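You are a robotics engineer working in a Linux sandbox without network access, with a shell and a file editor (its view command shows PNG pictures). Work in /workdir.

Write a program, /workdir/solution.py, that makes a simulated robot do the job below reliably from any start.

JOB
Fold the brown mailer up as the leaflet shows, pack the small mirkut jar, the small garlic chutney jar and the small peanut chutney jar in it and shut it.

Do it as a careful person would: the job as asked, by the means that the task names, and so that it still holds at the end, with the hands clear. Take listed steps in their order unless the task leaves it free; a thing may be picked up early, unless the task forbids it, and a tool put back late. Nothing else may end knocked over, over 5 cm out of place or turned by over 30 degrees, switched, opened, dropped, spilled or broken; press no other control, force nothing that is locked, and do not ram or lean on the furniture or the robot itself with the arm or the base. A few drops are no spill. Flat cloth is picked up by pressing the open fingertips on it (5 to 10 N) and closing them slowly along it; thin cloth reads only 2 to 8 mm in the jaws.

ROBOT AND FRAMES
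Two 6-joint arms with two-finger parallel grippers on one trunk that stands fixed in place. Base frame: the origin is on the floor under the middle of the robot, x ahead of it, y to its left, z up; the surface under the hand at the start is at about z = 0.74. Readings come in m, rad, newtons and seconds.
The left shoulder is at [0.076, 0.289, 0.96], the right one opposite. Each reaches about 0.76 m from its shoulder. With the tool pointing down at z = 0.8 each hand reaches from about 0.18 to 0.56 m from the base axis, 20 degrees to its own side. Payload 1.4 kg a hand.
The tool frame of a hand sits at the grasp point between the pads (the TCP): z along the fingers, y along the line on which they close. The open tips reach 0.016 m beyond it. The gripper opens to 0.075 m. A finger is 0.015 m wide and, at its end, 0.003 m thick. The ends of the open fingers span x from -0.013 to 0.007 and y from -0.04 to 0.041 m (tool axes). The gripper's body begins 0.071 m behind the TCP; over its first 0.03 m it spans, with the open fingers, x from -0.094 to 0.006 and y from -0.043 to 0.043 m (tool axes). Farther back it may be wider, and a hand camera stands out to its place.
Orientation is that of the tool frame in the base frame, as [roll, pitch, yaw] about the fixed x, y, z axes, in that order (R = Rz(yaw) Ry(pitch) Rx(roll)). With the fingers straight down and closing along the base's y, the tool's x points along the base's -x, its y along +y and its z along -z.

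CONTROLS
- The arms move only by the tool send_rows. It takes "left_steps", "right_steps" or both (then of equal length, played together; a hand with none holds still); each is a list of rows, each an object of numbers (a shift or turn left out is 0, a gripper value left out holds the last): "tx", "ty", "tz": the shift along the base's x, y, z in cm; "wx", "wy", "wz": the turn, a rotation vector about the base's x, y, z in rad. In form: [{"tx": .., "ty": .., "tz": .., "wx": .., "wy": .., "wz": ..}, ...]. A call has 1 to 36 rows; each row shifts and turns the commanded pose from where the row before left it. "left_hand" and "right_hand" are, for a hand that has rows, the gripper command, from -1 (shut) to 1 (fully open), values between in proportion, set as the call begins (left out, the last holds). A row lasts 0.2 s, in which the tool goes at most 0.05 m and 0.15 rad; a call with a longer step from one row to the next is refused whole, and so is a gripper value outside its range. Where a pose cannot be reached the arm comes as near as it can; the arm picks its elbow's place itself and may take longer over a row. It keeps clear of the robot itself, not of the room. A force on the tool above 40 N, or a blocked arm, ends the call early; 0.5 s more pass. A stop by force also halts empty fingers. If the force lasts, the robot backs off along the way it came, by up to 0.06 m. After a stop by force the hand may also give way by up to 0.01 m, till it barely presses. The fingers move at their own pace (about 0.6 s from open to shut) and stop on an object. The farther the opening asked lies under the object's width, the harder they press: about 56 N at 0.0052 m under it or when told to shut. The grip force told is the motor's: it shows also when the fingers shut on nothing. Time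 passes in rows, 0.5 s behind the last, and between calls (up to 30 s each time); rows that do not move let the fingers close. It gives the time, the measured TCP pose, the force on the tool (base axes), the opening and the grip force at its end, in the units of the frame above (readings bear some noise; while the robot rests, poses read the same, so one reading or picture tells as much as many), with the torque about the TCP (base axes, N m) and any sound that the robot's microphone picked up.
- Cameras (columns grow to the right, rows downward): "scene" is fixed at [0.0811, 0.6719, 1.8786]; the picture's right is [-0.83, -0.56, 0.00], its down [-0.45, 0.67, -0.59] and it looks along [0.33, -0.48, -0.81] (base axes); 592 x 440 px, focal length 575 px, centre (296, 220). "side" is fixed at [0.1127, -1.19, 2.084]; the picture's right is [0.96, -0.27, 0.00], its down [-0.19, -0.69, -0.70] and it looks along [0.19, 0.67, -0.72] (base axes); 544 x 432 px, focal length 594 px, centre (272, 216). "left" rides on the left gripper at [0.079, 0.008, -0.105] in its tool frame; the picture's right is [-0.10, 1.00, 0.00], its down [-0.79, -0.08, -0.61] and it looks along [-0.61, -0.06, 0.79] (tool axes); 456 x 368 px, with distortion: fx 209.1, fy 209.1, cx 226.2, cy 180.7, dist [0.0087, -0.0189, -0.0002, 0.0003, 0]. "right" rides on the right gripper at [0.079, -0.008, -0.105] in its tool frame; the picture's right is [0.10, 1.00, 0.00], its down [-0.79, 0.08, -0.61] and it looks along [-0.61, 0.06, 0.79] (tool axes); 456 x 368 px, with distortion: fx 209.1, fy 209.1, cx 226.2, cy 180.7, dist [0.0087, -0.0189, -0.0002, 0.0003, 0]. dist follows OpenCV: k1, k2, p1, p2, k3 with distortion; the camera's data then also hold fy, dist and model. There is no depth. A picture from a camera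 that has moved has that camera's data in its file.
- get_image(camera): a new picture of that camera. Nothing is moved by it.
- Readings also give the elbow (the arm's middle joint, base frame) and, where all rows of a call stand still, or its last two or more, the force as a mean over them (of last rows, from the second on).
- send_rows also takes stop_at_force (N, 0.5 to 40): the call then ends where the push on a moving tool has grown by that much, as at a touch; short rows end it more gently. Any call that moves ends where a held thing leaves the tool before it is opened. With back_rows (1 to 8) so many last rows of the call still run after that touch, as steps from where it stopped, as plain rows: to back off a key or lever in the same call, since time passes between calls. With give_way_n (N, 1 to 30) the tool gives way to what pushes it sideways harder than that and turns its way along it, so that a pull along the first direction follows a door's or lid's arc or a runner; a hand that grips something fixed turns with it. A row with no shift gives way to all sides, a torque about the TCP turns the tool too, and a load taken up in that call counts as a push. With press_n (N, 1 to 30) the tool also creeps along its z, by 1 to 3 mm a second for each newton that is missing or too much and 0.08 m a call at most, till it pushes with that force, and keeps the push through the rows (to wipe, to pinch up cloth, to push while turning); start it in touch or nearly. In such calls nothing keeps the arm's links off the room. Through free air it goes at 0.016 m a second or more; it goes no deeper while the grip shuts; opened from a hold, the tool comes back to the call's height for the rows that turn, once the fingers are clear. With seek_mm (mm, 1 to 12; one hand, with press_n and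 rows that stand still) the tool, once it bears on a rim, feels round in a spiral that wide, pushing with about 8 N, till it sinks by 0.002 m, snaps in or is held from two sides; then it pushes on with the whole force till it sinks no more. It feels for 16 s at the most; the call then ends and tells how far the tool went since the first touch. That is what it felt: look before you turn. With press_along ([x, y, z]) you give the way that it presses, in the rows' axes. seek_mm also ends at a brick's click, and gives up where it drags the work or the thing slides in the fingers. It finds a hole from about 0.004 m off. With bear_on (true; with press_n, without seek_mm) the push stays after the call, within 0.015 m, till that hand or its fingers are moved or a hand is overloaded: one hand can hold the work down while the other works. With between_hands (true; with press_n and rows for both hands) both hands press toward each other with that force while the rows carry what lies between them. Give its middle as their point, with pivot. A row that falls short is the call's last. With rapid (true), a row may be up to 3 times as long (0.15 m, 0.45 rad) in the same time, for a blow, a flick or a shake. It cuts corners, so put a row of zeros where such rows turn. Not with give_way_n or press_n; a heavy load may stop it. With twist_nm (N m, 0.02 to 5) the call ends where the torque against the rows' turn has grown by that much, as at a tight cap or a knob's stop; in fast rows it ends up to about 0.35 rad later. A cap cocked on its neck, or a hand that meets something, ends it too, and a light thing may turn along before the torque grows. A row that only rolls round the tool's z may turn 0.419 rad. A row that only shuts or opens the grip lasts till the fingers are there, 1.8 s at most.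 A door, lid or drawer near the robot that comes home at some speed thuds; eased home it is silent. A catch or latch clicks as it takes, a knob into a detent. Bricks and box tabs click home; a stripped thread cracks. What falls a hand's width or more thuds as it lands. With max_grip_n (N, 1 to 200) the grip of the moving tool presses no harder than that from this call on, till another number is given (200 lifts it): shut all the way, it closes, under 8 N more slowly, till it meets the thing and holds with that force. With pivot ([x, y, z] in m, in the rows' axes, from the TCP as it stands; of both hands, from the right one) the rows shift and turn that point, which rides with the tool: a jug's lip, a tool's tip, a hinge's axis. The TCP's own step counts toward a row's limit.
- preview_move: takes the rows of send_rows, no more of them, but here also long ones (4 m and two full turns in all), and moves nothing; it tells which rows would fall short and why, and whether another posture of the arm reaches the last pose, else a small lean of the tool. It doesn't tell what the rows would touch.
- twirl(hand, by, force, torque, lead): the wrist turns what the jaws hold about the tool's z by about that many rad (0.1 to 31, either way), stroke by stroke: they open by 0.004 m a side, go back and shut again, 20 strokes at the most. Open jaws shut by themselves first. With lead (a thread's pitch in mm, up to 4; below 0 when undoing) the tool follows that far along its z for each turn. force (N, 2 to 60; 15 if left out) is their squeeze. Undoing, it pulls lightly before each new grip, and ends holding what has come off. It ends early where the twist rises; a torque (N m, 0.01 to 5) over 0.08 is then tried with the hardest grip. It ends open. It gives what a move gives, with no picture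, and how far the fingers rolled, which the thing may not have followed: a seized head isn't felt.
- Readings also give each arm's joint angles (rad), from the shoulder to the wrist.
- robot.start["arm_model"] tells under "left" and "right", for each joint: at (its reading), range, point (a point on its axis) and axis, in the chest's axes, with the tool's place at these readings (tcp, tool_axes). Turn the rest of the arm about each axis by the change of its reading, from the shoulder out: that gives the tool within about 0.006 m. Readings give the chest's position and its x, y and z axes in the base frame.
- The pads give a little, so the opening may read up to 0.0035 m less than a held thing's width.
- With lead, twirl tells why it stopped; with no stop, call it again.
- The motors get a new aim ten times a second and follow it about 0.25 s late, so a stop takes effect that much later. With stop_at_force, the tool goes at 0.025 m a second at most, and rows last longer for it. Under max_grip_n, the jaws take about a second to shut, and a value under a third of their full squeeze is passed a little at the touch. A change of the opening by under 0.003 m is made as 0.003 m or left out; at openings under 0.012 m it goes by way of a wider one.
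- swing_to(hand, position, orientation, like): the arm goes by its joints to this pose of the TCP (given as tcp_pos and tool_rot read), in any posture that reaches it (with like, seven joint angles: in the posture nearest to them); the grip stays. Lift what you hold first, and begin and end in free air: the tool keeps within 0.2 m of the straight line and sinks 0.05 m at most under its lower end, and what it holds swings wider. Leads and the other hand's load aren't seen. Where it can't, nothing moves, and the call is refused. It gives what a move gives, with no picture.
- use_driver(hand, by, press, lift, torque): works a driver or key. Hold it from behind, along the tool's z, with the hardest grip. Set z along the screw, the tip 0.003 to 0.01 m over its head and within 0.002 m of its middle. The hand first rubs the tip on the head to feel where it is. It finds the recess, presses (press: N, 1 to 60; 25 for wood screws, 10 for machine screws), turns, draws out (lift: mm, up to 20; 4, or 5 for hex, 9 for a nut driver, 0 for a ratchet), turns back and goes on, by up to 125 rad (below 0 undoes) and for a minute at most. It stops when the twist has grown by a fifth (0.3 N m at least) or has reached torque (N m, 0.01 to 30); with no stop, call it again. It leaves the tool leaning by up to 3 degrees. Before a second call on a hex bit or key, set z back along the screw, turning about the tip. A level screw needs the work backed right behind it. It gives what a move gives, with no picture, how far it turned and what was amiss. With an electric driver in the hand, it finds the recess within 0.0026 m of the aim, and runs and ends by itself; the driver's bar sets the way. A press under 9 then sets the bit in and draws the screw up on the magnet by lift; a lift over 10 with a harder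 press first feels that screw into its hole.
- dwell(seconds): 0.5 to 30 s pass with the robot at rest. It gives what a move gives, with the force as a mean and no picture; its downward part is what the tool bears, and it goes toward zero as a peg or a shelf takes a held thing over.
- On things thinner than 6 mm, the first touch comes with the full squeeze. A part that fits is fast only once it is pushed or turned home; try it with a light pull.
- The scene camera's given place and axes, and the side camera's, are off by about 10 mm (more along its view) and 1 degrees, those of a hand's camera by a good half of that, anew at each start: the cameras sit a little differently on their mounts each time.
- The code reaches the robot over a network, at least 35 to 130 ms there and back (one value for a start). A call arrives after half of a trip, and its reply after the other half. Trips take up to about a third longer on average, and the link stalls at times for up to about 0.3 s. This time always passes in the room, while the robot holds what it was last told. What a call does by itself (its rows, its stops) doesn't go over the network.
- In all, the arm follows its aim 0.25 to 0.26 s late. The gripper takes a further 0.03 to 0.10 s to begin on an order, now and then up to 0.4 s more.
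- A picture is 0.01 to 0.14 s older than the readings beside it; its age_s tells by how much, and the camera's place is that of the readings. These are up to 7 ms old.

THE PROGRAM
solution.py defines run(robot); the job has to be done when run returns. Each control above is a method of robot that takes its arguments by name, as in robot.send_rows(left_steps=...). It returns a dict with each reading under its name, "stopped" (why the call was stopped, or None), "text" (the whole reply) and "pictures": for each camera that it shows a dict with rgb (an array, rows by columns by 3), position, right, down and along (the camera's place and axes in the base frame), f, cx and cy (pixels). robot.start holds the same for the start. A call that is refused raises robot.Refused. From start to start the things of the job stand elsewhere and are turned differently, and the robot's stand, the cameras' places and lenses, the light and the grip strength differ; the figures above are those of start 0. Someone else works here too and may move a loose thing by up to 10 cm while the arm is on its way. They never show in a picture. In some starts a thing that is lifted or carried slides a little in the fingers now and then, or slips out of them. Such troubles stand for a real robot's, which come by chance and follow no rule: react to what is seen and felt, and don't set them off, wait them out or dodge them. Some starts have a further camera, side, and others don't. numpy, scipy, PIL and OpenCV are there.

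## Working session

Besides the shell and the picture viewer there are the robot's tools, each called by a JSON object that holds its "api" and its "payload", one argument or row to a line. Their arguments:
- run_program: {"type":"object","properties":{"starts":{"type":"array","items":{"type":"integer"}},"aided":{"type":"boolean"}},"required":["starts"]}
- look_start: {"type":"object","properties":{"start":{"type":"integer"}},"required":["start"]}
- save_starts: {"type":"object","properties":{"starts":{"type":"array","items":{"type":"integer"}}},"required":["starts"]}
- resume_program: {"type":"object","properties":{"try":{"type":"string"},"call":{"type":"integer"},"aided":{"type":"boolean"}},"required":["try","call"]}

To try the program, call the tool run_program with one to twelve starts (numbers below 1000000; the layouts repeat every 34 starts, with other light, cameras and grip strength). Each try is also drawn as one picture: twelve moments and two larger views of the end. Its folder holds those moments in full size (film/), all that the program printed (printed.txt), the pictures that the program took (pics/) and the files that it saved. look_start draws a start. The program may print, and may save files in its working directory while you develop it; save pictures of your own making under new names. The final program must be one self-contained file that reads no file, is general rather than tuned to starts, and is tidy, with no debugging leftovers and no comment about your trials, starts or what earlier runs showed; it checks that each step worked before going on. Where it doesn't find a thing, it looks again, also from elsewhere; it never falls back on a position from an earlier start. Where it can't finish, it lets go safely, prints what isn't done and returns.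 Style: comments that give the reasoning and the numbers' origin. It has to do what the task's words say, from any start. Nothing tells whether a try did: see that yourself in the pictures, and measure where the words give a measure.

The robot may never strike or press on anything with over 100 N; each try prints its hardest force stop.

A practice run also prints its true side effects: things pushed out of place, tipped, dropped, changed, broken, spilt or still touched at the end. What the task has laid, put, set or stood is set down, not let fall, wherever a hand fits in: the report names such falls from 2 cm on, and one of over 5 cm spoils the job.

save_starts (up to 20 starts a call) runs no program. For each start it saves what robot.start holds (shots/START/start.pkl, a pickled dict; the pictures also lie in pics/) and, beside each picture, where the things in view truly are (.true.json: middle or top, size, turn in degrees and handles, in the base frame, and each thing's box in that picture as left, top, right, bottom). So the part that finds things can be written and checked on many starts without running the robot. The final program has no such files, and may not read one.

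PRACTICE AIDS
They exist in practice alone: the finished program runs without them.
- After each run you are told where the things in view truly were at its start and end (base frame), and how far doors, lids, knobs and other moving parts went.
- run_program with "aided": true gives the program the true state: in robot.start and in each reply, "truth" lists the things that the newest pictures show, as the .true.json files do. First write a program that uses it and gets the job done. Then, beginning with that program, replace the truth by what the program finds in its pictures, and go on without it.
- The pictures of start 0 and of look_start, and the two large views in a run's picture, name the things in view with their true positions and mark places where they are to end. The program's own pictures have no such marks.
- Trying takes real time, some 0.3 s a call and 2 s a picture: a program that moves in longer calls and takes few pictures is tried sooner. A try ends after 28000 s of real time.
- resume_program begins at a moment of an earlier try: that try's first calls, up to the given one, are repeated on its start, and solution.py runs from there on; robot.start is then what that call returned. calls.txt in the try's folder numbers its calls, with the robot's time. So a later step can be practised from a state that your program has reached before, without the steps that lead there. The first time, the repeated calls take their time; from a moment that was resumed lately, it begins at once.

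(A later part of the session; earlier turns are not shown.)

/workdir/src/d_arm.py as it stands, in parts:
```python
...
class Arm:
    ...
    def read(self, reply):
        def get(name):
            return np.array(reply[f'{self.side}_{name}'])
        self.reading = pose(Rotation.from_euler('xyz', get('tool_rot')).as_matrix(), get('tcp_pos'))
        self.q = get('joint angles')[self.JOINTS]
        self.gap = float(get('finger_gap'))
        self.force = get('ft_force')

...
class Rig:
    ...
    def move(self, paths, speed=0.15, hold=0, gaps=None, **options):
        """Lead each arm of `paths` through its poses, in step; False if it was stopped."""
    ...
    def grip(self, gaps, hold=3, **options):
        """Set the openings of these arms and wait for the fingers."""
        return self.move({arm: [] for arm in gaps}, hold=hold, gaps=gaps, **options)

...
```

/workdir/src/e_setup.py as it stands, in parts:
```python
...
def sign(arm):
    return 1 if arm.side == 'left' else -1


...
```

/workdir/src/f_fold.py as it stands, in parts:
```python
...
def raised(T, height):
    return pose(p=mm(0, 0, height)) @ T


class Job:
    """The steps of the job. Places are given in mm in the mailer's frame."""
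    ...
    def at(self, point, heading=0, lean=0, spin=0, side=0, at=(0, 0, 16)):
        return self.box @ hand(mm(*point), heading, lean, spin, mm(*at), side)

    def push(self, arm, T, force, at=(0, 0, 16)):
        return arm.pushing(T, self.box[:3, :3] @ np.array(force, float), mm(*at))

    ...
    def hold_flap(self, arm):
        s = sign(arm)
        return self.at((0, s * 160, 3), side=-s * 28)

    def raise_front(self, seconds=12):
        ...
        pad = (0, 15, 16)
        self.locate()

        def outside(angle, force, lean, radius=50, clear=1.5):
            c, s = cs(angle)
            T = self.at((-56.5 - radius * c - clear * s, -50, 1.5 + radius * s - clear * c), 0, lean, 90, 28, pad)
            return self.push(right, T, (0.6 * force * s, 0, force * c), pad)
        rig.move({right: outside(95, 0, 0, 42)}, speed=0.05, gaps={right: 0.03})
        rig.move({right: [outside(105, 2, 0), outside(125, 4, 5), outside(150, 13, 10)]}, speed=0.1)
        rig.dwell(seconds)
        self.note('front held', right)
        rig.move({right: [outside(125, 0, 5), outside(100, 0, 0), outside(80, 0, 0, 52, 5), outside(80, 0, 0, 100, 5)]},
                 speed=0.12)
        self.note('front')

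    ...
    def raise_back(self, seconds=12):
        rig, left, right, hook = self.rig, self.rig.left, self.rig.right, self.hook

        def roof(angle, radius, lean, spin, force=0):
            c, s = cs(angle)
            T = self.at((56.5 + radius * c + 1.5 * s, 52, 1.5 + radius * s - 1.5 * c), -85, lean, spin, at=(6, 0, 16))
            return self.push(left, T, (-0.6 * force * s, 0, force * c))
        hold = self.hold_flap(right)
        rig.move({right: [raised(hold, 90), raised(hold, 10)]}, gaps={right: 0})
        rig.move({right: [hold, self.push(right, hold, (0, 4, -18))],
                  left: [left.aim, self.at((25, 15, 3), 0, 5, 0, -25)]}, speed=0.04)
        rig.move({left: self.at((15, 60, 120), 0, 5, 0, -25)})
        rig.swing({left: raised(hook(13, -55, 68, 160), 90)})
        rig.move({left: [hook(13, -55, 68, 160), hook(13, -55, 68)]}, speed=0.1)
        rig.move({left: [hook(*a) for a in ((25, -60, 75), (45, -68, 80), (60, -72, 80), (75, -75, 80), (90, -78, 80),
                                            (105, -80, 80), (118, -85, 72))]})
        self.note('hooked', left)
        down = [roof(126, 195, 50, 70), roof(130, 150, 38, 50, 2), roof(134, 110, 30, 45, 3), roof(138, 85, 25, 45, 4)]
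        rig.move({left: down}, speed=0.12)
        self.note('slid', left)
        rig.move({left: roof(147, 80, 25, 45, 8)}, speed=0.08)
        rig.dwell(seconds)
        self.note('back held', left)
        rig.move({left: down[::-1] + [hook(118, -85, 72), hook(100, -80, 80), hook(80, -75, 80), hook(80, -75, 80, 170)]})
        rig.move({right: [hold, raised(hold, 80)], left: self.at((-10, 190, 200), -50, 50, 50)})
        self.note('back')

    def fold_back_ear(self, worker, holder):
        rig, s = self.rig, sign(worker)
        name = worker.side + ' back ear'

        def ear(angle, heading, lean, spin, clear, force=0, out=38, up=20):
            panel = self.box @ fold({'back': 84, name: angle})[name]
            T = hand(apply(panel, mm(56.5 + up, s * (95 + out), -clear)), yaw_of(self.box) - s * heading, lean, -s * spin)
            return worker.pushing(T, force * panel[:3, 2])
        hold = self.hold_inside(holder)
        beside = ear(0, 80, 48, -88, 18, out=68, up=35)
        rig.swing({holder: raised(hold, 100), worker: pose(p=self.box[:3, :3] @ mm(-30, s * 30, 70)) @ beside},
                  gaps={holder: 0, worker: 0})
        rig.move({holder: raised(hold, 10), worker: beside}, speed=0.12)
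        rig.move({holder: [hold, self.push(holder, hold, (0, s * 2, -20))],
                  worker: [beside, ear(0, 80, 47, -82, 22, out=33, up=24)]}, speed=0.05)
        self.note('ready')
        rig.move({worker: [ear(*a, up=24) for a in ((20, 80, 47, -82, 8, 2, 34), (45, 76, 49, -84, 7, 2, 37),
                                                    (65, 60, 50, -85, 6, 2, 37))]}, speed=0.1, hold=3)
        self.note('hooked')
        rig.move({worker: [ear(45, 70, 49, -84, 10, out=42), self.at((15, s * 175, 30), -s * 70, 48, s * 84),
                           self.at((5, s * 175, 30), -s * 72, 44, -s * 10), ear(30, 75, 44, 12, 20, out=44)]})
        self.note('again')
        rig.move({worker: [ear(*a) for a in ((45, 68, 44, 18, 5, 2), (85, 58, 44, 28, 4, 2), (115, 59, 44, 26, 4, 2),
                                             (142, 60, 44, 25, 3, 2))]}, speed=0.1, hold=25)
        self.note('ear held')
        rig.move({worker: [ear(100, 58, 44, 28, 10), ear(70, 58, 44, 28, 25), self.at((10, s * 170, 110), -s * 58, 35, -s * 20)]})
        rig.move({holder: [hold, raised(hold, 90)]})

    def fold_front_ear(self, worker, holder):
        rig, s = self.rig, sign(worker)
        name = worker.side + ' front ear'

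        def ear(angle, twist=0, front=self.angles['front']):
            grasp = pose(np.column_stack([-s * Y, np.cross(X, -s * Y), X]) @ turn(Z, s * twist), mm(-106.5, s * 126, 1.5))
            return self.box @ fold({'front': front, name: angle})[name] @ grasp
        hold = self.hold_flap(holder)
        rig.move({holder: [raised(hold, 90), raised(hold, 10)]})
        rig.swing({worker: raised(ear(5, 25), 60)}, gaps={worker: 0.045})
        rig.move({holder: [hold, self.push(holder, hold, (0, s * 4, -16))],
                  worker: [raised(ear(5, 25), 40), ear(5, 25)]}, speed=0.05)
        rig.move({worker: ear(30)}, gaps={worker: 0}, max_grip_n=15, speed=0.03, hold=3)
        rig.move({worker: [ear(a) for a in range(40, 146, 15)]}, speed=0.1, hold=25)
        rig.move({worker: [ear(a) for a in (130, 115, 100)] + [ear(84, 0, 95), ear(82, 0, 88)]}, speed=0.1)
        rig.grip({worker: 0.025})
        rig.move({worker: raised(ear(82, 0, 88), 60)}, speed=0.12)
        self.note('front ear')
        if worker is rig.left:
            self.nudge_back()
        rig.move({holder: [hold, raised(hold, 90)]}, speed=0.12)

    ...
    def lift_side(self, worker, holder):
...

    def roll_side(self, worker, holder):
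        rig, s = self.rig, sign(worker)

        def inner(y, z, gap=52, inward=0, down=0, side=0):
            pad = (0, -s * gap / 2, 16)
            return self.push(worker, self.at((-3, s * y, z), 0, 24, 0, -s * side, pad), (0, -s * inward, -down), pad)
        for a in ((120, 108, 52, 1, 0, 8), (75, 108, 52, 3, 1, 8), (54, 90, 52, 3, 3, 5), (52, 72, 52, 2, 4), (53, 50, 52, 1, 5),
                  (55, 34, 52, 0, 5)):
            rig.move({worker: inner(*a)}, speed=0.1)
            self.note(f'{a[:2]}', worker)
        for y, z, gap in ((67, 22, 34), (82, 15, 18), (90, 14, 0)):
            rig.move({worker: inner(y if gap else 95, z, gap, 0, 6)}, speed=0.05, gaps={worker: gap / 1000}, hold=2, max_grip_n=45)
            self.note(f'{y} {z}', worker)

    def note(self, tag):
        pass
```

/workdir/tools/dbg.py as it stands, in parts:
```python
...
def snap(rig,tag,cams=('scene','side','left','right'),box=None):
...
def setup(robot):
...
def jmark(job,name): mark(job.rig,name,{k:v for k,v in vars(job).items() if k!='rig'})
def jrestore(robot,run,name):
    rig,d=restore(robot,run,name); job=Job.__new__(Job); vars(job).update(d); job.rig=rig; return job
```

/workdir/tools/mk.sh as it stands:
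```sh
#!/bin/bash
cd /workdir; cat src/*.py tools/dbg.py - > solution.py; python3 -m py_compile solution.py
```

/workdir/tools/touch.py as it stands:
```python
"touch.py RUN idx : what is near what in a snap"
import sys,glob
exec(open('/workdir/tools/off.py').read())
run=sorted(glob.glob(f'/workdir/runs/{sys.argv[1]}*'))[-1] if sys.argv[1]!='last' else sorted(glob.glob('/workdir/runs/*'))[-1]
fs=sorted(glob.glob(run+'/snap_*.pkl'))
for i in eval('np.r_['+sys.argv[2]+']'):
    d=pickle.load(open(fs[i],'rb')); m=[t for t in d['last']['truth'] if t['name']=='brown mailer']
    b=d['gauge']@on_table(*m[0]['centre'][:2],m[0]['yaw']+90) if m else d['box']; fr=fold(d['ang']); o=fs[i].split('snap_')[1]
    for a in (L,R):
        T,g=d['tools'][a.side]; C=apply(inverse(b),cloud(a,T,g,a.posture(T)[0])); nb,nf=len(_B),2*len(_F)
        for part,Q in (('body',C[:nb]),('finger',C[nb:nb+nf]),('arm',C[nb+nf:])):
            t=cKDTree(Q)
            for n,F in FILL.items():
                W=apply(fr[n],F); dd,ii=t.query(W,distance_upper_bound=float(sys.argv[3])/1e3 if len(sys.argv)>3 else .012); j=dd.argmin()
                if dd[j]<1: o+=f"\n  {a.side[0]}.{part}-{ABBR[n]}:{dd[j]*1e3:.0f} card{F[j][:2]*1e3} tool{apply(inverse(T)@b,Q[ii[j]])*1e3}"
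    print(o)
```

{"api": "resume_program", "payload": {
  "try": "045_start0",
  "call": 81,
  "aided": true
}}

```text
start 0: the program ran to its end; ended at 256 s after 19 calls; force stops 0; side effects: gift box is still touched; gift box right inner is still touched; picture: runs/046_start0/film.png
truly, at the start (base frame, m): brown mailer middle [0.384, 0.118, 0.741], turned -84.0 degrees; small mirkut jar middle [0.551, -0.104, 0.766], turned -152.0 degrees; brown mailer inside top [0.388, 0.118, 0.743], turned -84.0 degrees; small garlic chutney jar middle [0.563, -0.185, 0.766], turned -152.0 degrees; small peanut chutney jar middle [0.575, -0.266, 0.766], turned -152.0 degrees; brown mailer front wall middle [0.295, 0.108, 0.741], turned to 0.0 degrees (shut 90.0, open 0.0); brown mailer right front ear middle [0.309, -0.011, 0.741], turned to -0.0 degrees (shut 90.0, open 0.0); brown mailer right outer wall middle [0.398, -0.014, 0.741], turned to -0.0 degrees (shut 90.0, open 0.0); brown mailer left front ear middle [0.283, 0.228, 0.741], turned to -0.0 degrees (shut 90.0, open 0.0); brown mailer right wall top middle [0.402, -0.05, 0.741], turned to 0.0 degrees (shut 90.0, open 0.0); brown mailer back wall middle [0.474, 0.127, 0.741], turned to -0.0 degrees (shut 90.0, open 0.0); brown mailer left outer wall middle [0.37, 0.249, 0.741], turned to -0.0 degrees (shut 90.0, open 0.0); brown mailer right back ear middle [0.485, 0.008, 0.741], turned to 0.0 degrees (shut 90.0, open 0.0); rice tin middle [0.365, -0.585, 0.762], turned -90.0 degrees; brown mailer right inner wall middle [0.406, -0.086, 0.741], turned to 0.0 degrees (shut 90.0, open 0.0); brown mailer left wall top middle [0.366, 0.286, 0.741], turned to 0.0 degrees (shut 90.0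, open 0.0)
truly, at the end (base frame, m): brown mailer middle [0.386, 0.115, 0.741], turned -83.0 degrees; small mirkut jar middle [0.551, -0.104, 0.766], turned -152.0 degrees; brown mailer inside top [0.39, 0.115, 0.743], turned -83.0 degrees; small garlic chutney jar middle [0.563, -0.185, 0.766], turned -152.0 degrees; small peanut chutney jar middle [0.575, -0.266, 0.766], turned -152.0 degrees; brown mailer right back ear middle [0.434, 0.025, 0.777], turned to 89.2 degrees (shut 90.0, open 0.0); brown mailer right outer wall middle [0.399, 0.016, 0.775], turned to 88.6 degrees (shut 90.0, open 0.0); brown mailer right inner wall middle [0.396, 0.035, 0.782], turned to 97.5 degrees (shut 90.0, open 0.0); brown mailer right wall top middle [0.398, 0.019, 0.81], turned to 58.3 degrees (shut 90.0, open 0.0); brown mailer right front ear middle [0.363, 0.016, 0.777], turned to 89.2 degrees (shut 90.0, open 0.0); brown mailer left back ear middle [0.41, 0.216, 0.777], turned to 83.2 degrees (shut 90.0, open 0.0); brown mailer left front ear middle [0.338, 0.208, 0.777], turned to 82.3 degrees (shut 90.0, open 0.0); brown mailer left outer wall middle [0.37, 0.246, 0.742], turned to 0.0 degrees (shut 90.0, open 0.0); brown mailer back wall middle [0.447, 0.122, 0.775], turned to 82.3 degrees (shut 90.0, open 0.0); brown mailer front wall middle [0.326, 0.107, 0.774], turned to 82.4 degrees (shut 90.0, open 0.0); brown mailer right lid wing middle [0.471, 0.013, 0.863], turned to 0.0 degrees (shut 90.0, open 0.0)
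truly, parts that move: brown mailer front wall turns from 90 (shut) to 0 (open) degrees: 0 at the start, 0 to 84.2 on the way, 82.4 at the end; brown mailer right front ear turns from 90 (shut) to 0 (open) degrees: -0 at the start, -0 to 94.3 on the way, 89.2 at the end; brown mailer right outer wall turns from 90 (shut) to 0 (open) degrees: -0 at the start, -0 to 90.8 on the way, 88.6 at the end; brown mailer left front ear turns from 90 (shut) to 0 (open) degrees: -0 at the start, -0 to 82.3 on the way, 82.3 at the end; brown mailer right wall top turns from 90 (shut) to 0 (open) degrees: 0 at the start, 0 to 73.3 on the way, 58.3 at the end; brown mailer back wall turns from 90 (shut) to 0 (open) degrees: -0 at the start, -0 to 82.4 on the way, 82.3 at the end; brown mailer left outer wall turns from 90 (shut) to 0 (open) degrees: -0 at the start, -0 to -0 on the way, 0 at the end; brown mailer right back ear turns from 90 (shut) to 0 (open) degrees: 0 at the start, 0 to 95.1 on the way, 89.2 at the end
[233] down: (384,115,0) y8 t0 F=82 B=80 rfe=90 lfe=82 rbe=93 lbe=83 rO=89 rT=73 rI=51
    r tip[ 32.1 -74.9  46.9] lag[ -9.1  -4.9 -16.9][-1.   1.8  0.4] F[-1.6 -0.9  3.9] g52.2
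[234] 67 32: (384,115,0) y8 t0 F=82 B=80 rfe=94 lfe=82 rbe=95 lbe=83 rO=91 rT=70 rI=75
    r tip[ 33.3 -82.7  42. ] lag[ -6.1   3.2 -12.3][0.9 1.5 0.7] F[-1.1 -1.5  3.6] g32.1
   extra {'stopped in row 3 (right hand)': 'the held thing left the tool; the commanded pose is now the measured one'}
   STOP stopped in row 3 (right hand): the held thing left the tool; the commanded pose is now the measured one
[238] 82 30: (385,115,0) y7 t0 F=82 B=81 rfe=91 lfe=82 rbe=92 lbe=83 rO=90 rT=66 rI=101
    r tip[ 34.5 -89.7  38.6] lag[ -7.1   3.3 -10.7][0.8 2.  1.1] F[-2.1 -2.3  4.4] g17.4
   extra {'stopped in row 3 (right hand)': 'the held thing left the tool; the commanded pose is now the measured one'}
   STOP stopped in row 3 (right hand): the held thing left the tool; the commanded pose is now the measured one
[241] 89.5 30: (386,115,0) y7 t0 F=82 B=82 rfe=90 lfe=82 rbe=90 lbe=83 rO=90 rT=67 rI=110
    r tip[ 35.4 -93.7  37.4] lag[-7.9  3.4 -9.4][0.5 2.2 1.2] F[ 0.2 -0.4  2.8] g10.8
[243] press 6: (386,115,0) y7 t0 F=82 B=82 rfe=90 lfe=82 rbe=90 lbe=83 rO=90 rT=65 rI=113
    r tip[ 29.5 -95.4  17.1] lag[-16.  -13.1 -25.6][-3.1  3.9  0.2] F[-2.  -2.   8.4] g10.5

[245] press 12: (386,115,0) y7 t0 F=82 B=82 rfe=90 lfe=82 rbe=90 lbe=83 rO=90 rT=68 rI=111
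    r tip[ 28.6 -95.4  15.5] lag[-32.5 -27.3 -44.7][-5.9  7.5  0.3] F[-3.  -2.5 13.3] g10.5

[247] press 18: (386,115,0) y7 t0 F=82 B=82 rfe=90 lfe=82 rbe=90 lbe=83 rO=90 rT=69 rI=110
    r tip[ 28.  -95.8  14. ] lag[-50.2 -41.9 -61.9][-8.6 11.1  0.4] F[-2.  -1.8 19.3] g10.5

[249] press 26: (386,115,0) y7 t0 F=82 B=82 rfe=90 lfe=82 rbe=90 lbe=83 rO=90 rT=69 rI=110
    r tip[ 24.1 -98.9   8.6] lag[-71.9 -59.7 -78.5][-12.   15.6   0.5] F[-1.2 -0.8 27.2] g10.5

[253] eased: (386,115,0) y7 t0 F=82 B=82 rfe=90 lfe=82 rbe=90 lbe=83 rO=90 rT=69 rI=110
    r tip[ 30.2 -95.4  19.4] lag[-0.1  0.4  2.6][-0.3  0.4  0.2] F[-0.3 -1.1 -0.8] g10.5
[254] squeezed: (386,115,0) y7 t0 F=82 B=82 rfe=90 lfe=82 rbe=90 lbe=83 rO=90 rT=69 rI=111
    r tip[ 30.3 -96.1  19.3] lag[-0.3  1.   2.7][-0.1  0.1  0.4] F[-1.  -1.7  0.8] g8.4
[256] open: (386,115,0) y7 t0 F=82 B=82 rfe=89 lfe=82 rbe=89 lbe=83 rO=89 rT=58 rI=98
```

```bash
cd /workdir; python3 tools/sheet.py 046 scene,side,right all 3 620; python3 tools/touch.py 046 0 4
```

```text
00_pressed.pkl
  l.finger-base:1 card[ 3.5 46.8] tool[-6.  0. 16.]
  r.body-rfe:2 card[-119.8 -123. ] tool[  6.   2. -68.]
  r.body-rO:1 card[ -37.3 -165.5] tool[  6.   0. -70.]
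  r.body-rT:1 card[ -33.2 -172. ] tool[  2.   6. -68.]
  r.body-rI:1 card[ -33.2 -172. ] tool[  2.   6. -68.]
  r.finger-base:2 card[ 18.5 -93.2] tool[ 8.   5.3 16. ]
  r.finger-rfe:2 card[ -96.7 -137.5] tool[  8.    5.2 -42. ]
  r.finger-rbe:2 card[  60.5 -142.5] tool[8.  5.3 4. ]
  r.finger-rT:1 card[   4.2 -172. ] tool[-26.    5.3 -44. ]
  r.finger-rI:0 card[ -19. -197.] tool[  8.    7.2 -40. ]
```

View /workdir/v/s.png

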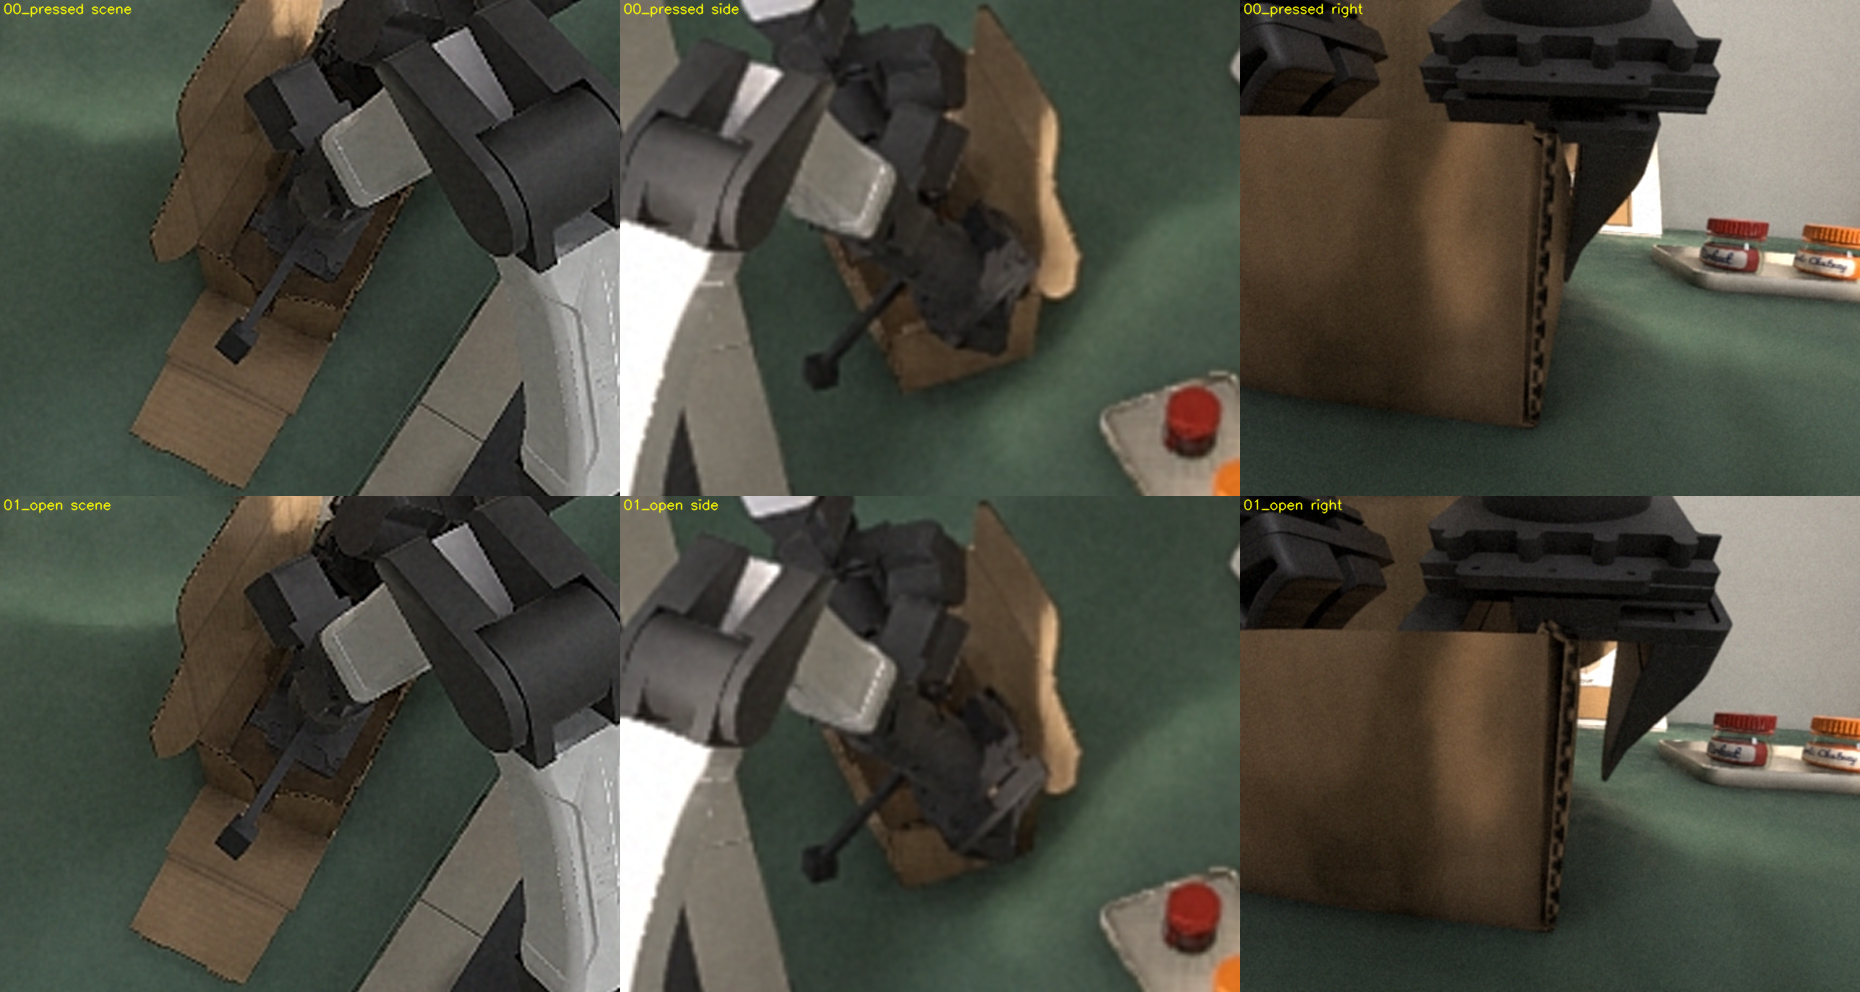

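```bash
cd /workdir
python3 - <<'E'
s=open('src/f_fold.py').read()
s=s.replace("outside(150, 13, 10)","outside(152, 18, 10)").replace("def outside(angle, force, lean, radius=50","def outside(angle, force, lean, radius=55").replace("(0.6 * force * s, 0, force * c)","(0.8 * force * s, 0, force * c)")
s=s.replace("roof(147, 80, 25, 45, 8)","roof(150, 84, 25, 45, 15)").replace("(-0.6 * force * s, 0, force * c)","(-0.8 * force * s, 0, force * c)")
s=s.replace("beside = ear(0, 80, 48, -88, 18, out=68, up=35)","begin = min(0, self.angles.get(name, 0))\n        beside = ear(begin, 80, 48, -88, 18, out=68, up=35)").replace("ear(0, 80, 47, -82, 22, out=33, up=24)","ear(begin, 80, 47, -82, 22, out=33, up=24)")
s=s.replace("raised(ear(5, 25), 60)","raised(first, 60)").replace("[raised(ear(5, 25), 40), ear(5, 25)]","[raised(first, 40), first]").replace("        hold = self.hold_flap(holder)\n        rig.move({holder: [raised(hold, 90), raised(hold, 10)]})\n","        hold, begin = self.hold_flap(holder), self.angles.get(name, 0)\n        first = ear(begin + 5, 25 - begin)\n        rig.move({holder: [raised(hold, 90), raised(hold, 10)]})\n")
a=s.index("    def roll_side"); b=s.index("    def note(")
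s=s[:a]+'''    def roll_side(self, worker, holder):
        rig, s = self.rig, sign(worker)

        def inner(y, z, gap=52, inward=0, down=0, side=0, lean=42, x=30):
            pad = (0, -s * gap / 2, 16)
            return self.push(worker, self.at((x, s * y, z), 0, lean, 0, -s * side, pad), (0, -s * inward, -down), pad)
        rig.move({worker: [inner(200, 100, lean=30, x=5), inner(120, 108, 52, 1, 0, 8, 36, 20), inner(75, 108, 52, 3, 1, 8),
                           inner(54, 90, 52, 3, 3, 5), inner(52, 72, 52, 2, 4), inner(53, 50, 52, 1, 3),
                           inner(55, 38, 52, 1, 2)]}, speed=0.1, hold=1)
        self.note('down', worker)
        for y, z, gap in ((67, 30, 34), (82, 26, 18), (89.5, 26, 11)):
            rig.move({worker: inner(y, z, gap, 1, 1)}, speed=0.05, gaps={worker: gap / 1000}, hold=2, max_grip_n=45)
            self.note(f'{y} {z}', worker)
        for force in (6, 14):
            rig.move({worker: self.push(worker, self.at((30, s * 95, 16), 0, 42), (0, 0, -force), (0, 0, -64))}, speed=0.04, hold=2)
            self.note(f'press {force}', worker)

'''+s[b:]
open('src/f_fold.py','w').write(s)
E
tools/mk.sh <<'E'
def run(robot):
    rig,box=setup(robot); job=Job(rig,box); L,R=rig.left,rig.right
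    job.raise_front(15); jmark(job,'front')
    job.locate(); job.raise_back(15); snap(rig,'back'); job.note('snap'); jmark(job,'back')
    for W,K in ((rig.right,rig.left),(rig.left,rig.right)):
        job.locate(); job.fold_back_ear(W,K); job.locate(); job.fold_front_ear(W,K)
    jmark(job,'ears')
    job.locate(); job.lift_side(R,L); jmark(job,'lifted')
    job.roll_side(R,L); jmark(job,'rolled')
    rig.move({R:job.at((30,-95,22),0,42,0)},speed=.05,hold=2); rig.grip({R:0}); job.note('squeezed',R)
    rig.grip({R:.05}); job.note('open'); snap(rig,'open',('scene','side','right'))
E
```

```text
(no output)
```

{"api": "run_program", "payload": {
  "starts": [0],
  "aided": true
}}

```text
start 0: the program ran to its end; ended at 261 s after 91 calls; force stops 0; side effects: gift box is still touched; gift box right inner is still touched; picture: runs/047_start0/film.png
truly, at the start (base frame, m): brown mailer middle [0.384, 0.118, 0.741], turned -84.0 degrees; small mirkut jar middle [0.551, -0.104, 0.766], turned -152.0 degrees; brown mailer inside top [0.388, 0.118, 0.743], turned -84.0 degrees; small garlic chutney jar middle [0.563, -0.185, 0.766], turned -152.0 degrees; small peanut chutney jar middle [0.575, -0.266, 0.766], turned -152.0 degrees; brown mailer front wall middle [0.295, 0.108, 0.741], turned to 0.0 degrees (shut 90.0, open 0.0); brown mailer right front ear middle [0.309, -0.011, 0.741], turned to -0.0 degrees (shut 90.0, open 0.0); brown mailer right outer wall middle [0.398, -0.014, 0.741], turned to -0.0 degrees (shut 90.0, open 0.0); brown mailer left front ear middle [0.283, 0.228, 0.741], turned to -0.0 degrees (shut 90.0, open 0.0); brown mailer right wall top middle [0.402, -0.05, 0.741], turned to 0.0 degrees (shut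 90.0, open 0.0); brown mailer back wall middle [0.474, 0.127, 0.741], turned to -0.0 degrees (shut 90.0, open 0.0); brown mailer left outer wall middle [0.37, 0.249, 0.741], turned to -0.0 degrees (shut 90.0, open 0.0); brown mailer right back ear middle [0.485, 0.008, 0.741], turned to 0.0 degrees (shut 90.0, open 0.0); rice tin middle [0.365, -0.585, 0.762], turned -90.0 degrees; brown mailer right inner wall middle [0.406, -0.086, 0.741], turned to 0.0 degrees (shut 90.0, open 0.0); brown mailer left wall top middle [0.366, 0.286, 0.741], turned to 0.0 degrees (shut 90.0, open 0.0)
truly, at the end (base frame, m): brown mailer middle [0.388, 0.117, 0.741], turned -82.0 degrees; small mirkut jar middle [0.551, -0.104, 0.766], turned -152.0 degrees; brown mailer inside top [0.392, 0.117, 0.743], turned -82.0 degrees; small garlic chutney jar middle [0.563, -0.185, 0.766], turned -152.0 degrees; small peanut chutney jar middle [0.575, -0.266, 0.766], turned -152.0 degrees; brown mailer right back ear middle [0.436, 0.027, 0.776], turned to 89.2 degrees (shut 90.0, open 0.0); brown mailer right outer wall middle [0.401, 0.019, 0.775], turned to 88.4 degrees (shut 90.0, open 0.0); brown mailer right inner wall middle [0.399, 0.038, 0.782], turned to 92.4 degrees (shut 90.0, open 0.0); brown mailer right wall top middle [0.401, 0.021, 0.81], turned to 63.7 degrees (shut 90.0, open 0.0); brown mailer right front ear middle [0.368, 0.018, 0.775], turned to 89.3 degrees (shut 90.0, open 0.0); brown mailer left front ear middle [0.342, 0.21, 0.775], turned to 82.5 degrees (shut 90.0, open 0.0); brown mailer left back ear middle [0.41, 0.219, 0.776], turned to 82.1 degrees (shut 90.0, open 0.0); brown mailer left outer wall middle [0.371, 0.248, 0.742], turned to 0.0 degrees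 (shut 90.0, open 0.0); brown mailer back wall middle [0.448, 0.125, 0.775], turned to 83.4 degrees (shut 90.0, open 0.0); brown mailer front wall middle [0.33, 0.109, 0.775], turned to 86.4 degrees (shut 90.0, open 0.0); brown mailer right lid wing middle [0.471, 0.015, 0.863], turned to 1.3 degrees (shut 90.0, open 0.0)
truly, parts that move: brown mailer front wall turns from 90 (shut) to 0 (open) degrees: 0 at the start, -0.9 to 159.1 on the way, 86.4 at the end; brown mailer right front ear turns from 90 (shut) to 0 (open) degrees: -0 at the start, -71.8 to 145 on the way, 89.3 at the end; brown mailer right outer wall turns from 90 (shut) to 0 (open) degrees: -0 at the start, -0 to 90.4 on the way, 88.4 at the end; brown mailer left front ear turns from 90 (shut) to 0 (open) degrees: -0 at the start, -71.8 to 144.3 on the way, 82.5 at the end; brown mailer right wall top turns from 90 (shut) to 0 (open) degrees: 0 at the start, 0 to 82 on the way, 63.7 at the end; brown mailer back wall turns from 90 (shut) to 0 (open) degrees: -0 at the start, -0 to 148.2 on the way, 83.4 at the end; brown mailer left outer wall turns from 90 (shut) to 0 (open) degrees: -0 at the start, -0.5 to 2.4 on the way, 0 at the end; brown mailer right back ear turns from 90 (shut) to 0 (open) degrees: 0 at the start, -27.8 to 140.3 on the way, 89.2 at the end
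e=83 lfe=-40 rbe=81 lbe=62
[173] again: (388,115,0) y7 t0 F=87 B=84 rfe=83 lfe~-40 rbe=81 lbe=30
[181] ear held: (388,115,0) y7 t0 F=87 B=74 rfe=83 lfe=-40 rbe=81 lbe=142
[213] front ear: (387,116,1) y7 t0 F=88 B~74 rfe=83 lfe=82 rbe=81 lbe=82
[221] nudged: (386,117,1) y8 t0 F=88 B=89 rfe=83 lfe=82 rbe=81 lbe~82
== ears call 71
[233] a14: (386,117,0) y8 t0 F=88 B=89 rfe=83 lfe=82 rbe=81 lbe=82 rO=4 rT=21 rI=19
[237] swept: (386,117,0) y8 t0 F=87 B=84 rfe=90 lfe=82 rbe~81 lbe=82 rO=90 rT=26 rI=14
    r tip[ -3.2 -42.7 123.6] lag[-1.6  3.6 -4.4][0.  0.7 0. ] F[-1.4 -1.7  0.8] g52.2
[240] free: (386,117,0) y8 t0 F=87 B=84 rfe~90 lfe=82 rbe~81 lbe=82 rO~90 rT=12 rI=6
== lifted call 77
[243] down: (386,117,0) y8 t0 F=87 B=83 rfe=90 lfe=82 rbe=90 lbe=82 rO=90 rT=78 rI=46
    r tip[ 32.7 -74.7  46. ] lag[ -9.6  -5.  -15.9][-1.1  2.3  0.2] F[0.1 1.  4.3] g52.2
[245] 67 30: (386,117,0) y8 t0 F=87 B=83 rfe=90 lfe=82 rbe=90 lbe=82 rO=90 rT=82 rI=66
    r tip[ 33.6 -83.   39.3] lag[ -6.4   3.5 -11.8][0.7 1.4 0.8] F[-3.  -5.2  2.7] g31.8
   extra {'stopped in row 3 (right hand)': 'the held thing left the tool; the commanded pose is now the measured one'}
   STOP stopped in row 3 (right hand): the held thing left the tool; the commanded pose is now the measured one
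[248] 82 26: (387,117,0) y8 t0 F=87 B=83 rfe=90 lfe=82 rbe=90 lbe=82 rO=90 rT=71 rI=98
    r tip[ 35.8 -89.2  33.6] lag[-8.4  3.  -9.7][0.4 2.  0.9] F[-3.3 -6.3  3.9] g18.3
   extra {'stopped in row 3 (right hand)': 'the held thing left the tool; the commanded pose is now the measured one'}
   STOP stopped in row 3 (right hand): the held thing left the tool; the commanded pose is now the measured one
[251] 89.5 26: (388,117,0) y8 t0 F=87 B=83 rfe=90 lfe=82 rbe=90 lbe=82 rO=90 rT=69 rI=109
    r tip[ 36.2 -93.7  31.7] lag[-8.8  3.6 -7.8][0.3 2.2 0.9] F[-3.4 -5.   2.6] g10.5
[253] press 6: (388,117,0) y8 t0 F=87 B=83 rfe=90 lfe=82 rbe=90 lbe=82 rO=90 rT=69 rI=109
    r tip[ 34.5 -94.5  20.6] lag[-21.2 -14.2 -27.5][-3.4  5.2  0.7] F[ 0.2 -0.   6.2] g10.5
[255] press 14: (388,117,0) y8 t0 F=87 B=83 rfe=90 lfe=82 rbe=90 lbe=82 rO=90 rT=69 rI=109
    r tip[ 32.9 -94.4  16.1] lag[-44.1 -33.9 -50.8][-7.1 10.   0.5] F[ 1.1 -0.1 14. ] g10.8
== rolled call 85
[260] squeezed: (388,117,0) y8 t0 F=86 B=83 rfe=90 lfe=82 rbe=90 lbe=82 rO=90 rT=68 rI=112
    r tip[ 34.6 -95.2  20.1] lag[-4.5  0.2  2. ][-0.1  0.6  0.4] F[ 1.8  1.2 -0.4] g8.4
[261] open: (388,117,0) y8 t0 F=86 B=83 rfe=89 lfe=82 rbe=89 lbe=82 rO=88 rT=64 rI=92
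```

```bash
cd /workdir
tools/mk.sh <<'E'
def run(robot):
    job=jrestore(robot,'047','rolled'); rig=job.rig; L,R=rig.left,rig.right
    rig.grip({R:0},max_grip_n=9,hold=6); job.note('light',R)
    P=lambda f: job.push(R,job.at((30,-95,16),0,42),(0,0,-f),(0,0,-64))
    for f in (20,28):
        rig.move({R:P(f)},speed=.04,hold=2); job.note(f'press {f}',R)
    rig.grip({R:0},max_grip_n=25,hold=6); job.note('hard',R)
    rig.grip({R:.014},hold=4); job.note('loose',R); print(rig.reply['text'])
    rig.move({R:job.at((30,-95,22),0,42,0)},speed=.05,hold=2)
    rig.grip({R:.05}); job.note('open'); snap(rig,'open',('scene','side','right'))
E
```

```text
(no output)
```

{"api": "resume_program", "payload": {
  "try": "047_start0",
  "call": 85,
  "aided": true
}}

```text
start 0: the program ran to its end; ended at 270 s after 10 calls; force stops 0; side effects: gift box is still touched; picture: runs/048_start0/film.png
truly, at the start (base frame, m): brown mailer middle [0.384, 0.118, 0.741], turned -84.0 degrees; small mirkut jar middle [0.551, -0.104, 0.766], turned -152.0 degrees; brown mailer inside top [0.388, 0.118, 0.743], turned -84.0 degrees; small garlic chutney jar middle [0.563, -0.185, 0.766], turned -152.0 degrees; small peanut chutney jar middle [0.575, -0.266, 0.766], turned -152.0 degrees; brown mailer front wall middle [0.295, 0.108, 0.741], turned to 0.0 degrees (shut 90.0, open 0.0); brown mailer right front ear middle [0.309, -0.011, 0.741], turned to -0.0 degrees (shut 90.0, open 0.0); brown mailer right outer wall middle [0.398, -0.014, 0.741], turned to -0.0 degrees (shut 90.0, open 0.0); brown mailer left front ear middle [0.283, 0.228, 0.741], turned to -0.0 degrees (shut 90.0, open 0.0); brown mailer right wall top middle [0.402, -0.05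, 0.741], turned to 0.0 degrees (shut 90.0, open 0.0); brown mailer back wall middle [0.474, 0.127, 0.741], turned to -0.0 degrees (shut 90.0, open 0.0); brown mailer left outer wall middle [0.37, 0.249, 0.741], turned to -0.0 degrees (shut 90.0, open 0.0); brown mailer right back ear middle [0.485, 0.008, 0.741], turned to 0.0 degrees (shut 90.0, open 0.0); rice tin middle [0.365, -0.585, 0.762], turned -90.0 degrees; brown mailer right inner wall middle [0.406, -0.086, 0.741], turned to 0.0 degrees (shut 90.0, open 0.0); brown mailer left wall top middle [0.366, 0.286, 0.741], turned to 0.0 degrees (shut 90.0, open 0.0)
truly, at the end (base frame, m): brown mailer middle [0.388, 0.117, 0.741], turned -82.0 degrees; small mirkut jar middle [0.551, -0.104, 0.766], turned -152.0 degrees; brown mailer inside top [0.392, 0.117, 0.743], turned -82.0 degrees; small garlic chutney jar middle [0.563, -0.185, 0.766], turned -152.0 degrees; small peanut chutney jar middle [0.575, -0.266, 0.766], turned -152.0 degrees; brown mailer right inner wall middle [0.4, 0.026, 0.776], turned to 89.7 degrees (shut 90.0, open 0.0); brown mailer right outer wall middle [0.401, 0.019, 0.775], turned to 89.6 degrees (shut 90.0, open 0.0); brown mailer right back ear middle [0.433, 0.027, 0.775], turned to 89.5 degrees (shut 90.0, open 0.0); brown mailer right wall top middle [0.401, 0.023, 0.809], turned to 89.7 degrees (shut 90.0, open 0.0); brown mailer right front ear middle [0.369, 0.018, 0.774], turned to 89.5 degrees (shut 90.0, open 0.0); brown mailer left back ear middle [0.408, 0.219, 0.775], turned to 82.1 degrees (shut 90.0, open 0.0); brown mailer left front ear middle [0.343, 0.21, 0.774], turned to 82.5 degrees (shut 90.0, open 0.0); brown mailer left outer wall middle [0.371,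 0.248, 0.742], turned to 0.0 degrees (shut 90.0, open 0.0); brown mailer back wall middle [0.446, 0.125, 0.775], turned to 87.9 degrees (shut 90.0, open 0.0); brown mailer front wall middle [0.331, 0.109, 0.775], turned to 88.2 degrees (shut 90.0, open 0.0); brown mailer right lid wing middle [0.462, 0.014, 0.863], turned to 1.3 degrees (shut 90.0, open 0.0)
truly, parts that move: brown mailer front wall turns from 90 (shut) to 0 (open) degrees: 0 at the start, -0.9 to 159.1 on the way, 88.2 at the end; brown mailer right front ear turns from 90 (shut) to 0 (open) degrees: -0 at the start, -71.8 to 145 on the way, 89.5 at the end; brown mailer right outer wall turns from 90 (shut) to 0 (open) degrees: -0 at the start, -0 to 90.4 on the way, 89.6 at the end; brown mailer left front ear turns from 90 (shut) to 0 (open) degrees: -0 at the start, -71.8 to 144.3 on the way, 82.5 at the end; brown mailer right wall top turns from 90 (shut) to 0 (open) degrees: 0 at the start, 0 to 89.7 on the way, 89.7 at the end; brown mailer back wall turns from 90 (shut) to 0 (open) degrees: -0 at the start, -0 to 148.2 on the way, 87.9 at the end; brown mailer left outer wall turns from 90 (shut) to 0 (open) degrees: -0 at the start, -0.5 to 2.4 on the way, 0 at the end; brown mailer right back ear turns from 90 (shut) to 0 (open) degrees: 0 at the start, -27.8 to 140.3 on the way, 89.5 at the end
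[257] light: (388,117,0) y8 t0 F=87 B=83 rfe=90 lfe=82 rbe=90 lbe=82 rO=90 rT=70 rI=110
    r tip[ 32.5 -94.7  15.9] lag[-43.7 -33.6 -50.6][-7.  10.   0.6] F[-0.2 -0.2 12.9] g9.0
[259] press 20: (388,117,0) y8 t0 F=87 B=83 rfe=90 lfe=82 rbe=90 lbe=82 rO=90 rT=71 rI=109
    r tip[ 31.5 -96.1  14.1] lag[-62.  -47.7 -67.3][-9.7 13.8  0.5] F[ 0.1  0.5 19.4] g9.0
[262] press 28: (388,117,0) y8 t0 F=87 B=83 rfe=90 lfe=82 rbe=90 lbe=82 rO=90 rT=76 rI=104
    r tip[ 27.2 -97.7   8.7] lag[-84.6 -67.7 -83.3][-13.   18.5   0.5] F[ 0.7  0.4 25.8] g9.0
[263] hard: (388,117,0) y8 t0 F=87 B=83 rfe=90 lfe=82 rbe=90 lbe=82 rO=90 rT=78 rI=102
    r tip[ 27.4 -98.1   8.5] lag[-84.8 -67.3 -83.1][-13.1  18.4   0.6] F[-1.  -0.1 26.8] g9.0
   extra {'heard': 'click, click'}
[265] loose: (388,117,0) y8 t0 F=88 B=84 rfe=90 lfe=82 rbe=90 lbe=82 rO=90 rT=89 rI=92
    r tip[ 28.  -95.9   8.1] lag[-85.3 -69.4 -82.7][-13.6  18.5   0.7] F[ 1.4  0.9 25.3] g13.8
t: 264.7
left_tcp_pos: [0.3755, 0.1814, 0.7476]
left_tool_rot: [3.009, 0.276, 1.726]
left_ft_force: [-3.8, 5.1, 27.8]
left_mean force: [-3.48, 5.42, 28.1]
left_moment: [0.08, -0.58, -0.11]
left_finger_gap: 0.0
left_finger_force: 25.6
left_joint angles: [0.387, 0.501, 0.0, 2.238, 0.143, 1.408, -0.99]
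left_elbow: [0.1959, 0.2449, 1.1918]
right_tcp_pos: [0.4128, 0.0345, 0.7655]
right_tool_rot: [3.095, 0.749, -3.06]
right_ft_force: [1.3, 1.0, 25.3]
right_mean force: [0.52, 0.42, 25.1]
right_moment: [-0.25, 1.25, -0.02]
right_finger_gap: 0.0138
right_finger_force: 0.0
right_joint angles: [0.866, 0.74, 0.0, 1.848, -0.061, 2.035, 0.616]
right_elbow: [0.188, -0.1489, 1.1551]
right joints allow a turn about the tool's z of: [1.396, -1.222]
chest position: [-0.0007, 0.0001, 0.96]
chest axes: [[1.0, 0.0, 0.0007], [0.0, 1.0, 0.0001], [-0.0007, -0.0001, 1.0]]
heard: click, click
[270] open: (388,117,0) y8 t0 F=88 B=88 rfe=90 lfe=82 rbe=90 lbe=82 rO=90 rT=90 rI=90
```

```bash
cd /workdir; cut -c1-250 runs/048_start0/printed.txt | head -24
```

```text
[257] light: (388,117,0) y8 t0 F=87 B=83 rfe=90 lfe=82 rbe=90 lbe=82 rO=90 rT=70 rI=110
    r tip[ 32.5 -94.7  15.9] lag[-43.7 -33.6 -50.6][-7.  10.   0.6] F[-0.2 -0.2 12.9] g9.0
[259] press 20: (388,117,0) y8 t0 F=87 B=83 rfe=90 lfe=82 rbe=90 lbe=82 rO=90 rT=71 rI=109
    r tip[ 31.5 -96.1  14.1] lag[-62.  -47.7 -67.3][-9.7 13.8  0.5] F[ 0.1  0.5 19.4] g9.0
[262] press 28: (388,117,0) y8 t0 F=87 B=83 rfe=90 lfe=82 rbe=90 lbe=82 rO=90 rT=76 rI=104
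    r tip[ 27.2 -97.7   8.7] lag[-84.6 -67.7 -83.3][-13.   18.5   0.5] F[ 0.7  0.4 25.8] g9.0
[263] hard: (388,117,0) y8 t0 F=87 B=83 rfe=90 lfe=82 rbe=90 lbe=82 rO=90 rT=78 rI=102
    r tip[ 27.4 -98.1   8.5] lag[-84.8 -67.3 -83.1][-13.1  18.4   0.6] F[-1.  -0.1 26.8] g9.0
   extra {'heard': 'click, click'}
[265] loose: (388,117,0) y8 t0 F=88 B=84 rfe=90 lfe=82 rbe=90 lbe=82 rO=90 rT=89 rI=92
    r tip[ 28.  -95.9   8.1] lag[-85.3 -69.4 -82.7][-13.6  18.5   0.7] F[ 1.4  0.9 25.3] g13.8
t: 264.7
left_tcp_pos: [0.3755, 0.1814, 0.7476]
left_tool_rot: [3.009, 0.276, 1.726]
left_ft_force: [-3.8, 5.1, 27.8]
left_mean force: [-3.48, 5.42, 28.1]
left_moment: [0.08, -0.58, -0.11]
left_finger_gap: 0.0
left_finger_force: 25.6
left_joint angles: [0.387, 0.501, 0.0, 2.238, 0.143, 1.408, -0.99]
left_elbow: [0.1959, 0.2449, 1.1918]
right_tcp_pos: [0.4128, 0.0345, 0.7655]
right_tool_rot: [3.095, 0.749, -3.06]
right_ft_force: [1.3, 1.0, 25.3]
```

```bash
cd /workdir
python3 - <<'E'
s=open('src/f_fold.py').read()
s=s.replace("outside(152, 18, 10)","outside(150, 13, 10)").replace("roof(150, 84, 25, 45, 15)","roof(148, 84, 25, 45, 11)")
a=s.index("        for y, z, gap in ((67, 30, 34)"); b=s.index("    def note(")
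s=s[:a]+'''        rig.move({worker: inner(67, 32, 34, 1, 1, lean=45)}, speed=0.05, gaps={worker: 0.034}, max_grip_n=45)
        self.note('34', worker)

        def press(force, y=95):
            return self.push(worker, self.at((32, s * y, 22), 0, 47), (0, 0, -force), (0, 0, -64))
        rig.move({worker: press(5, 90)}, speed=0.05)
        self.note('palm', worker)
        for force, squeeze in ((12, 14), (20, 20), (28, 25)):
            rig.grip({worker: 0}, max_grip_n=squeeze, hold=6)
            self.note('squeezed', worker)
            rig.move({worker: press(force)}, speed=0.08, hold=1)
            self.note(f'press {force}', worker)
            rig.grip({worker: 0.014}, hold=4)
            self.note('loose', worker)
            if 'click' in rig.reply.get('heard', ''):
                break
        rig.move({worker: press(0)}, speed=0.1, gaps={worker: 0.03})
        hold = self.at((5, -s * 50, 3), 0, 13, s * 90, s * 18)
        rig.move({worker: [self.at((5, s * 95, 60), 0, 40), self.at((-20, s * 110, 120), 0, 25)], holder: [hold, raised(hold, 100)]})

'''+s[b:]
open('src/f_fold.py','w').write(s)
E
tools/mk.sh <<'E'
def run(robot):
    job=jrestore(robot,'047','rolled'); rig=job.rig; L,R=rig.left,rig.right
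    P=lambda f: job.push(R,job.at((30,-95,16),0,42),(0,0,-f),(0,0,-64))
    rig.grip({R:0},max_grip_n=14,hold=6); job.note('light',R)
    for f in (14,20,26):
        rig.move({R:P(f)},speed=.08,hold=1)
        rig.grip({R:.014},hold=4); job.note(f'loose {f}',R)
        if 'click' in rig.reply.get('heard',''): break
        rig.grip({R:0},max_grip_n=14,hold=6)
    rig.move({R:P(0)},speed=.1,gaps={R:.03}); s=-1
    hold = job.at((5, -s * 50, 3), 0, 13, s * 90, s * 18)
    rig.move({R: [job.at((5, s * 95, 60), 0, 40), job.at((-20, s * 110, 120), 0, 25)], L: [hold, raised(hold, 100)]})
    jmark(job,'right')
    job.locate(); job.lift_side(L,R); jmark(job,'lifted')
    job.roll_side(L,R); snap(rig,'box'); job.note('box'); jmark(job,'box')
E
```

```text
(no output)
```

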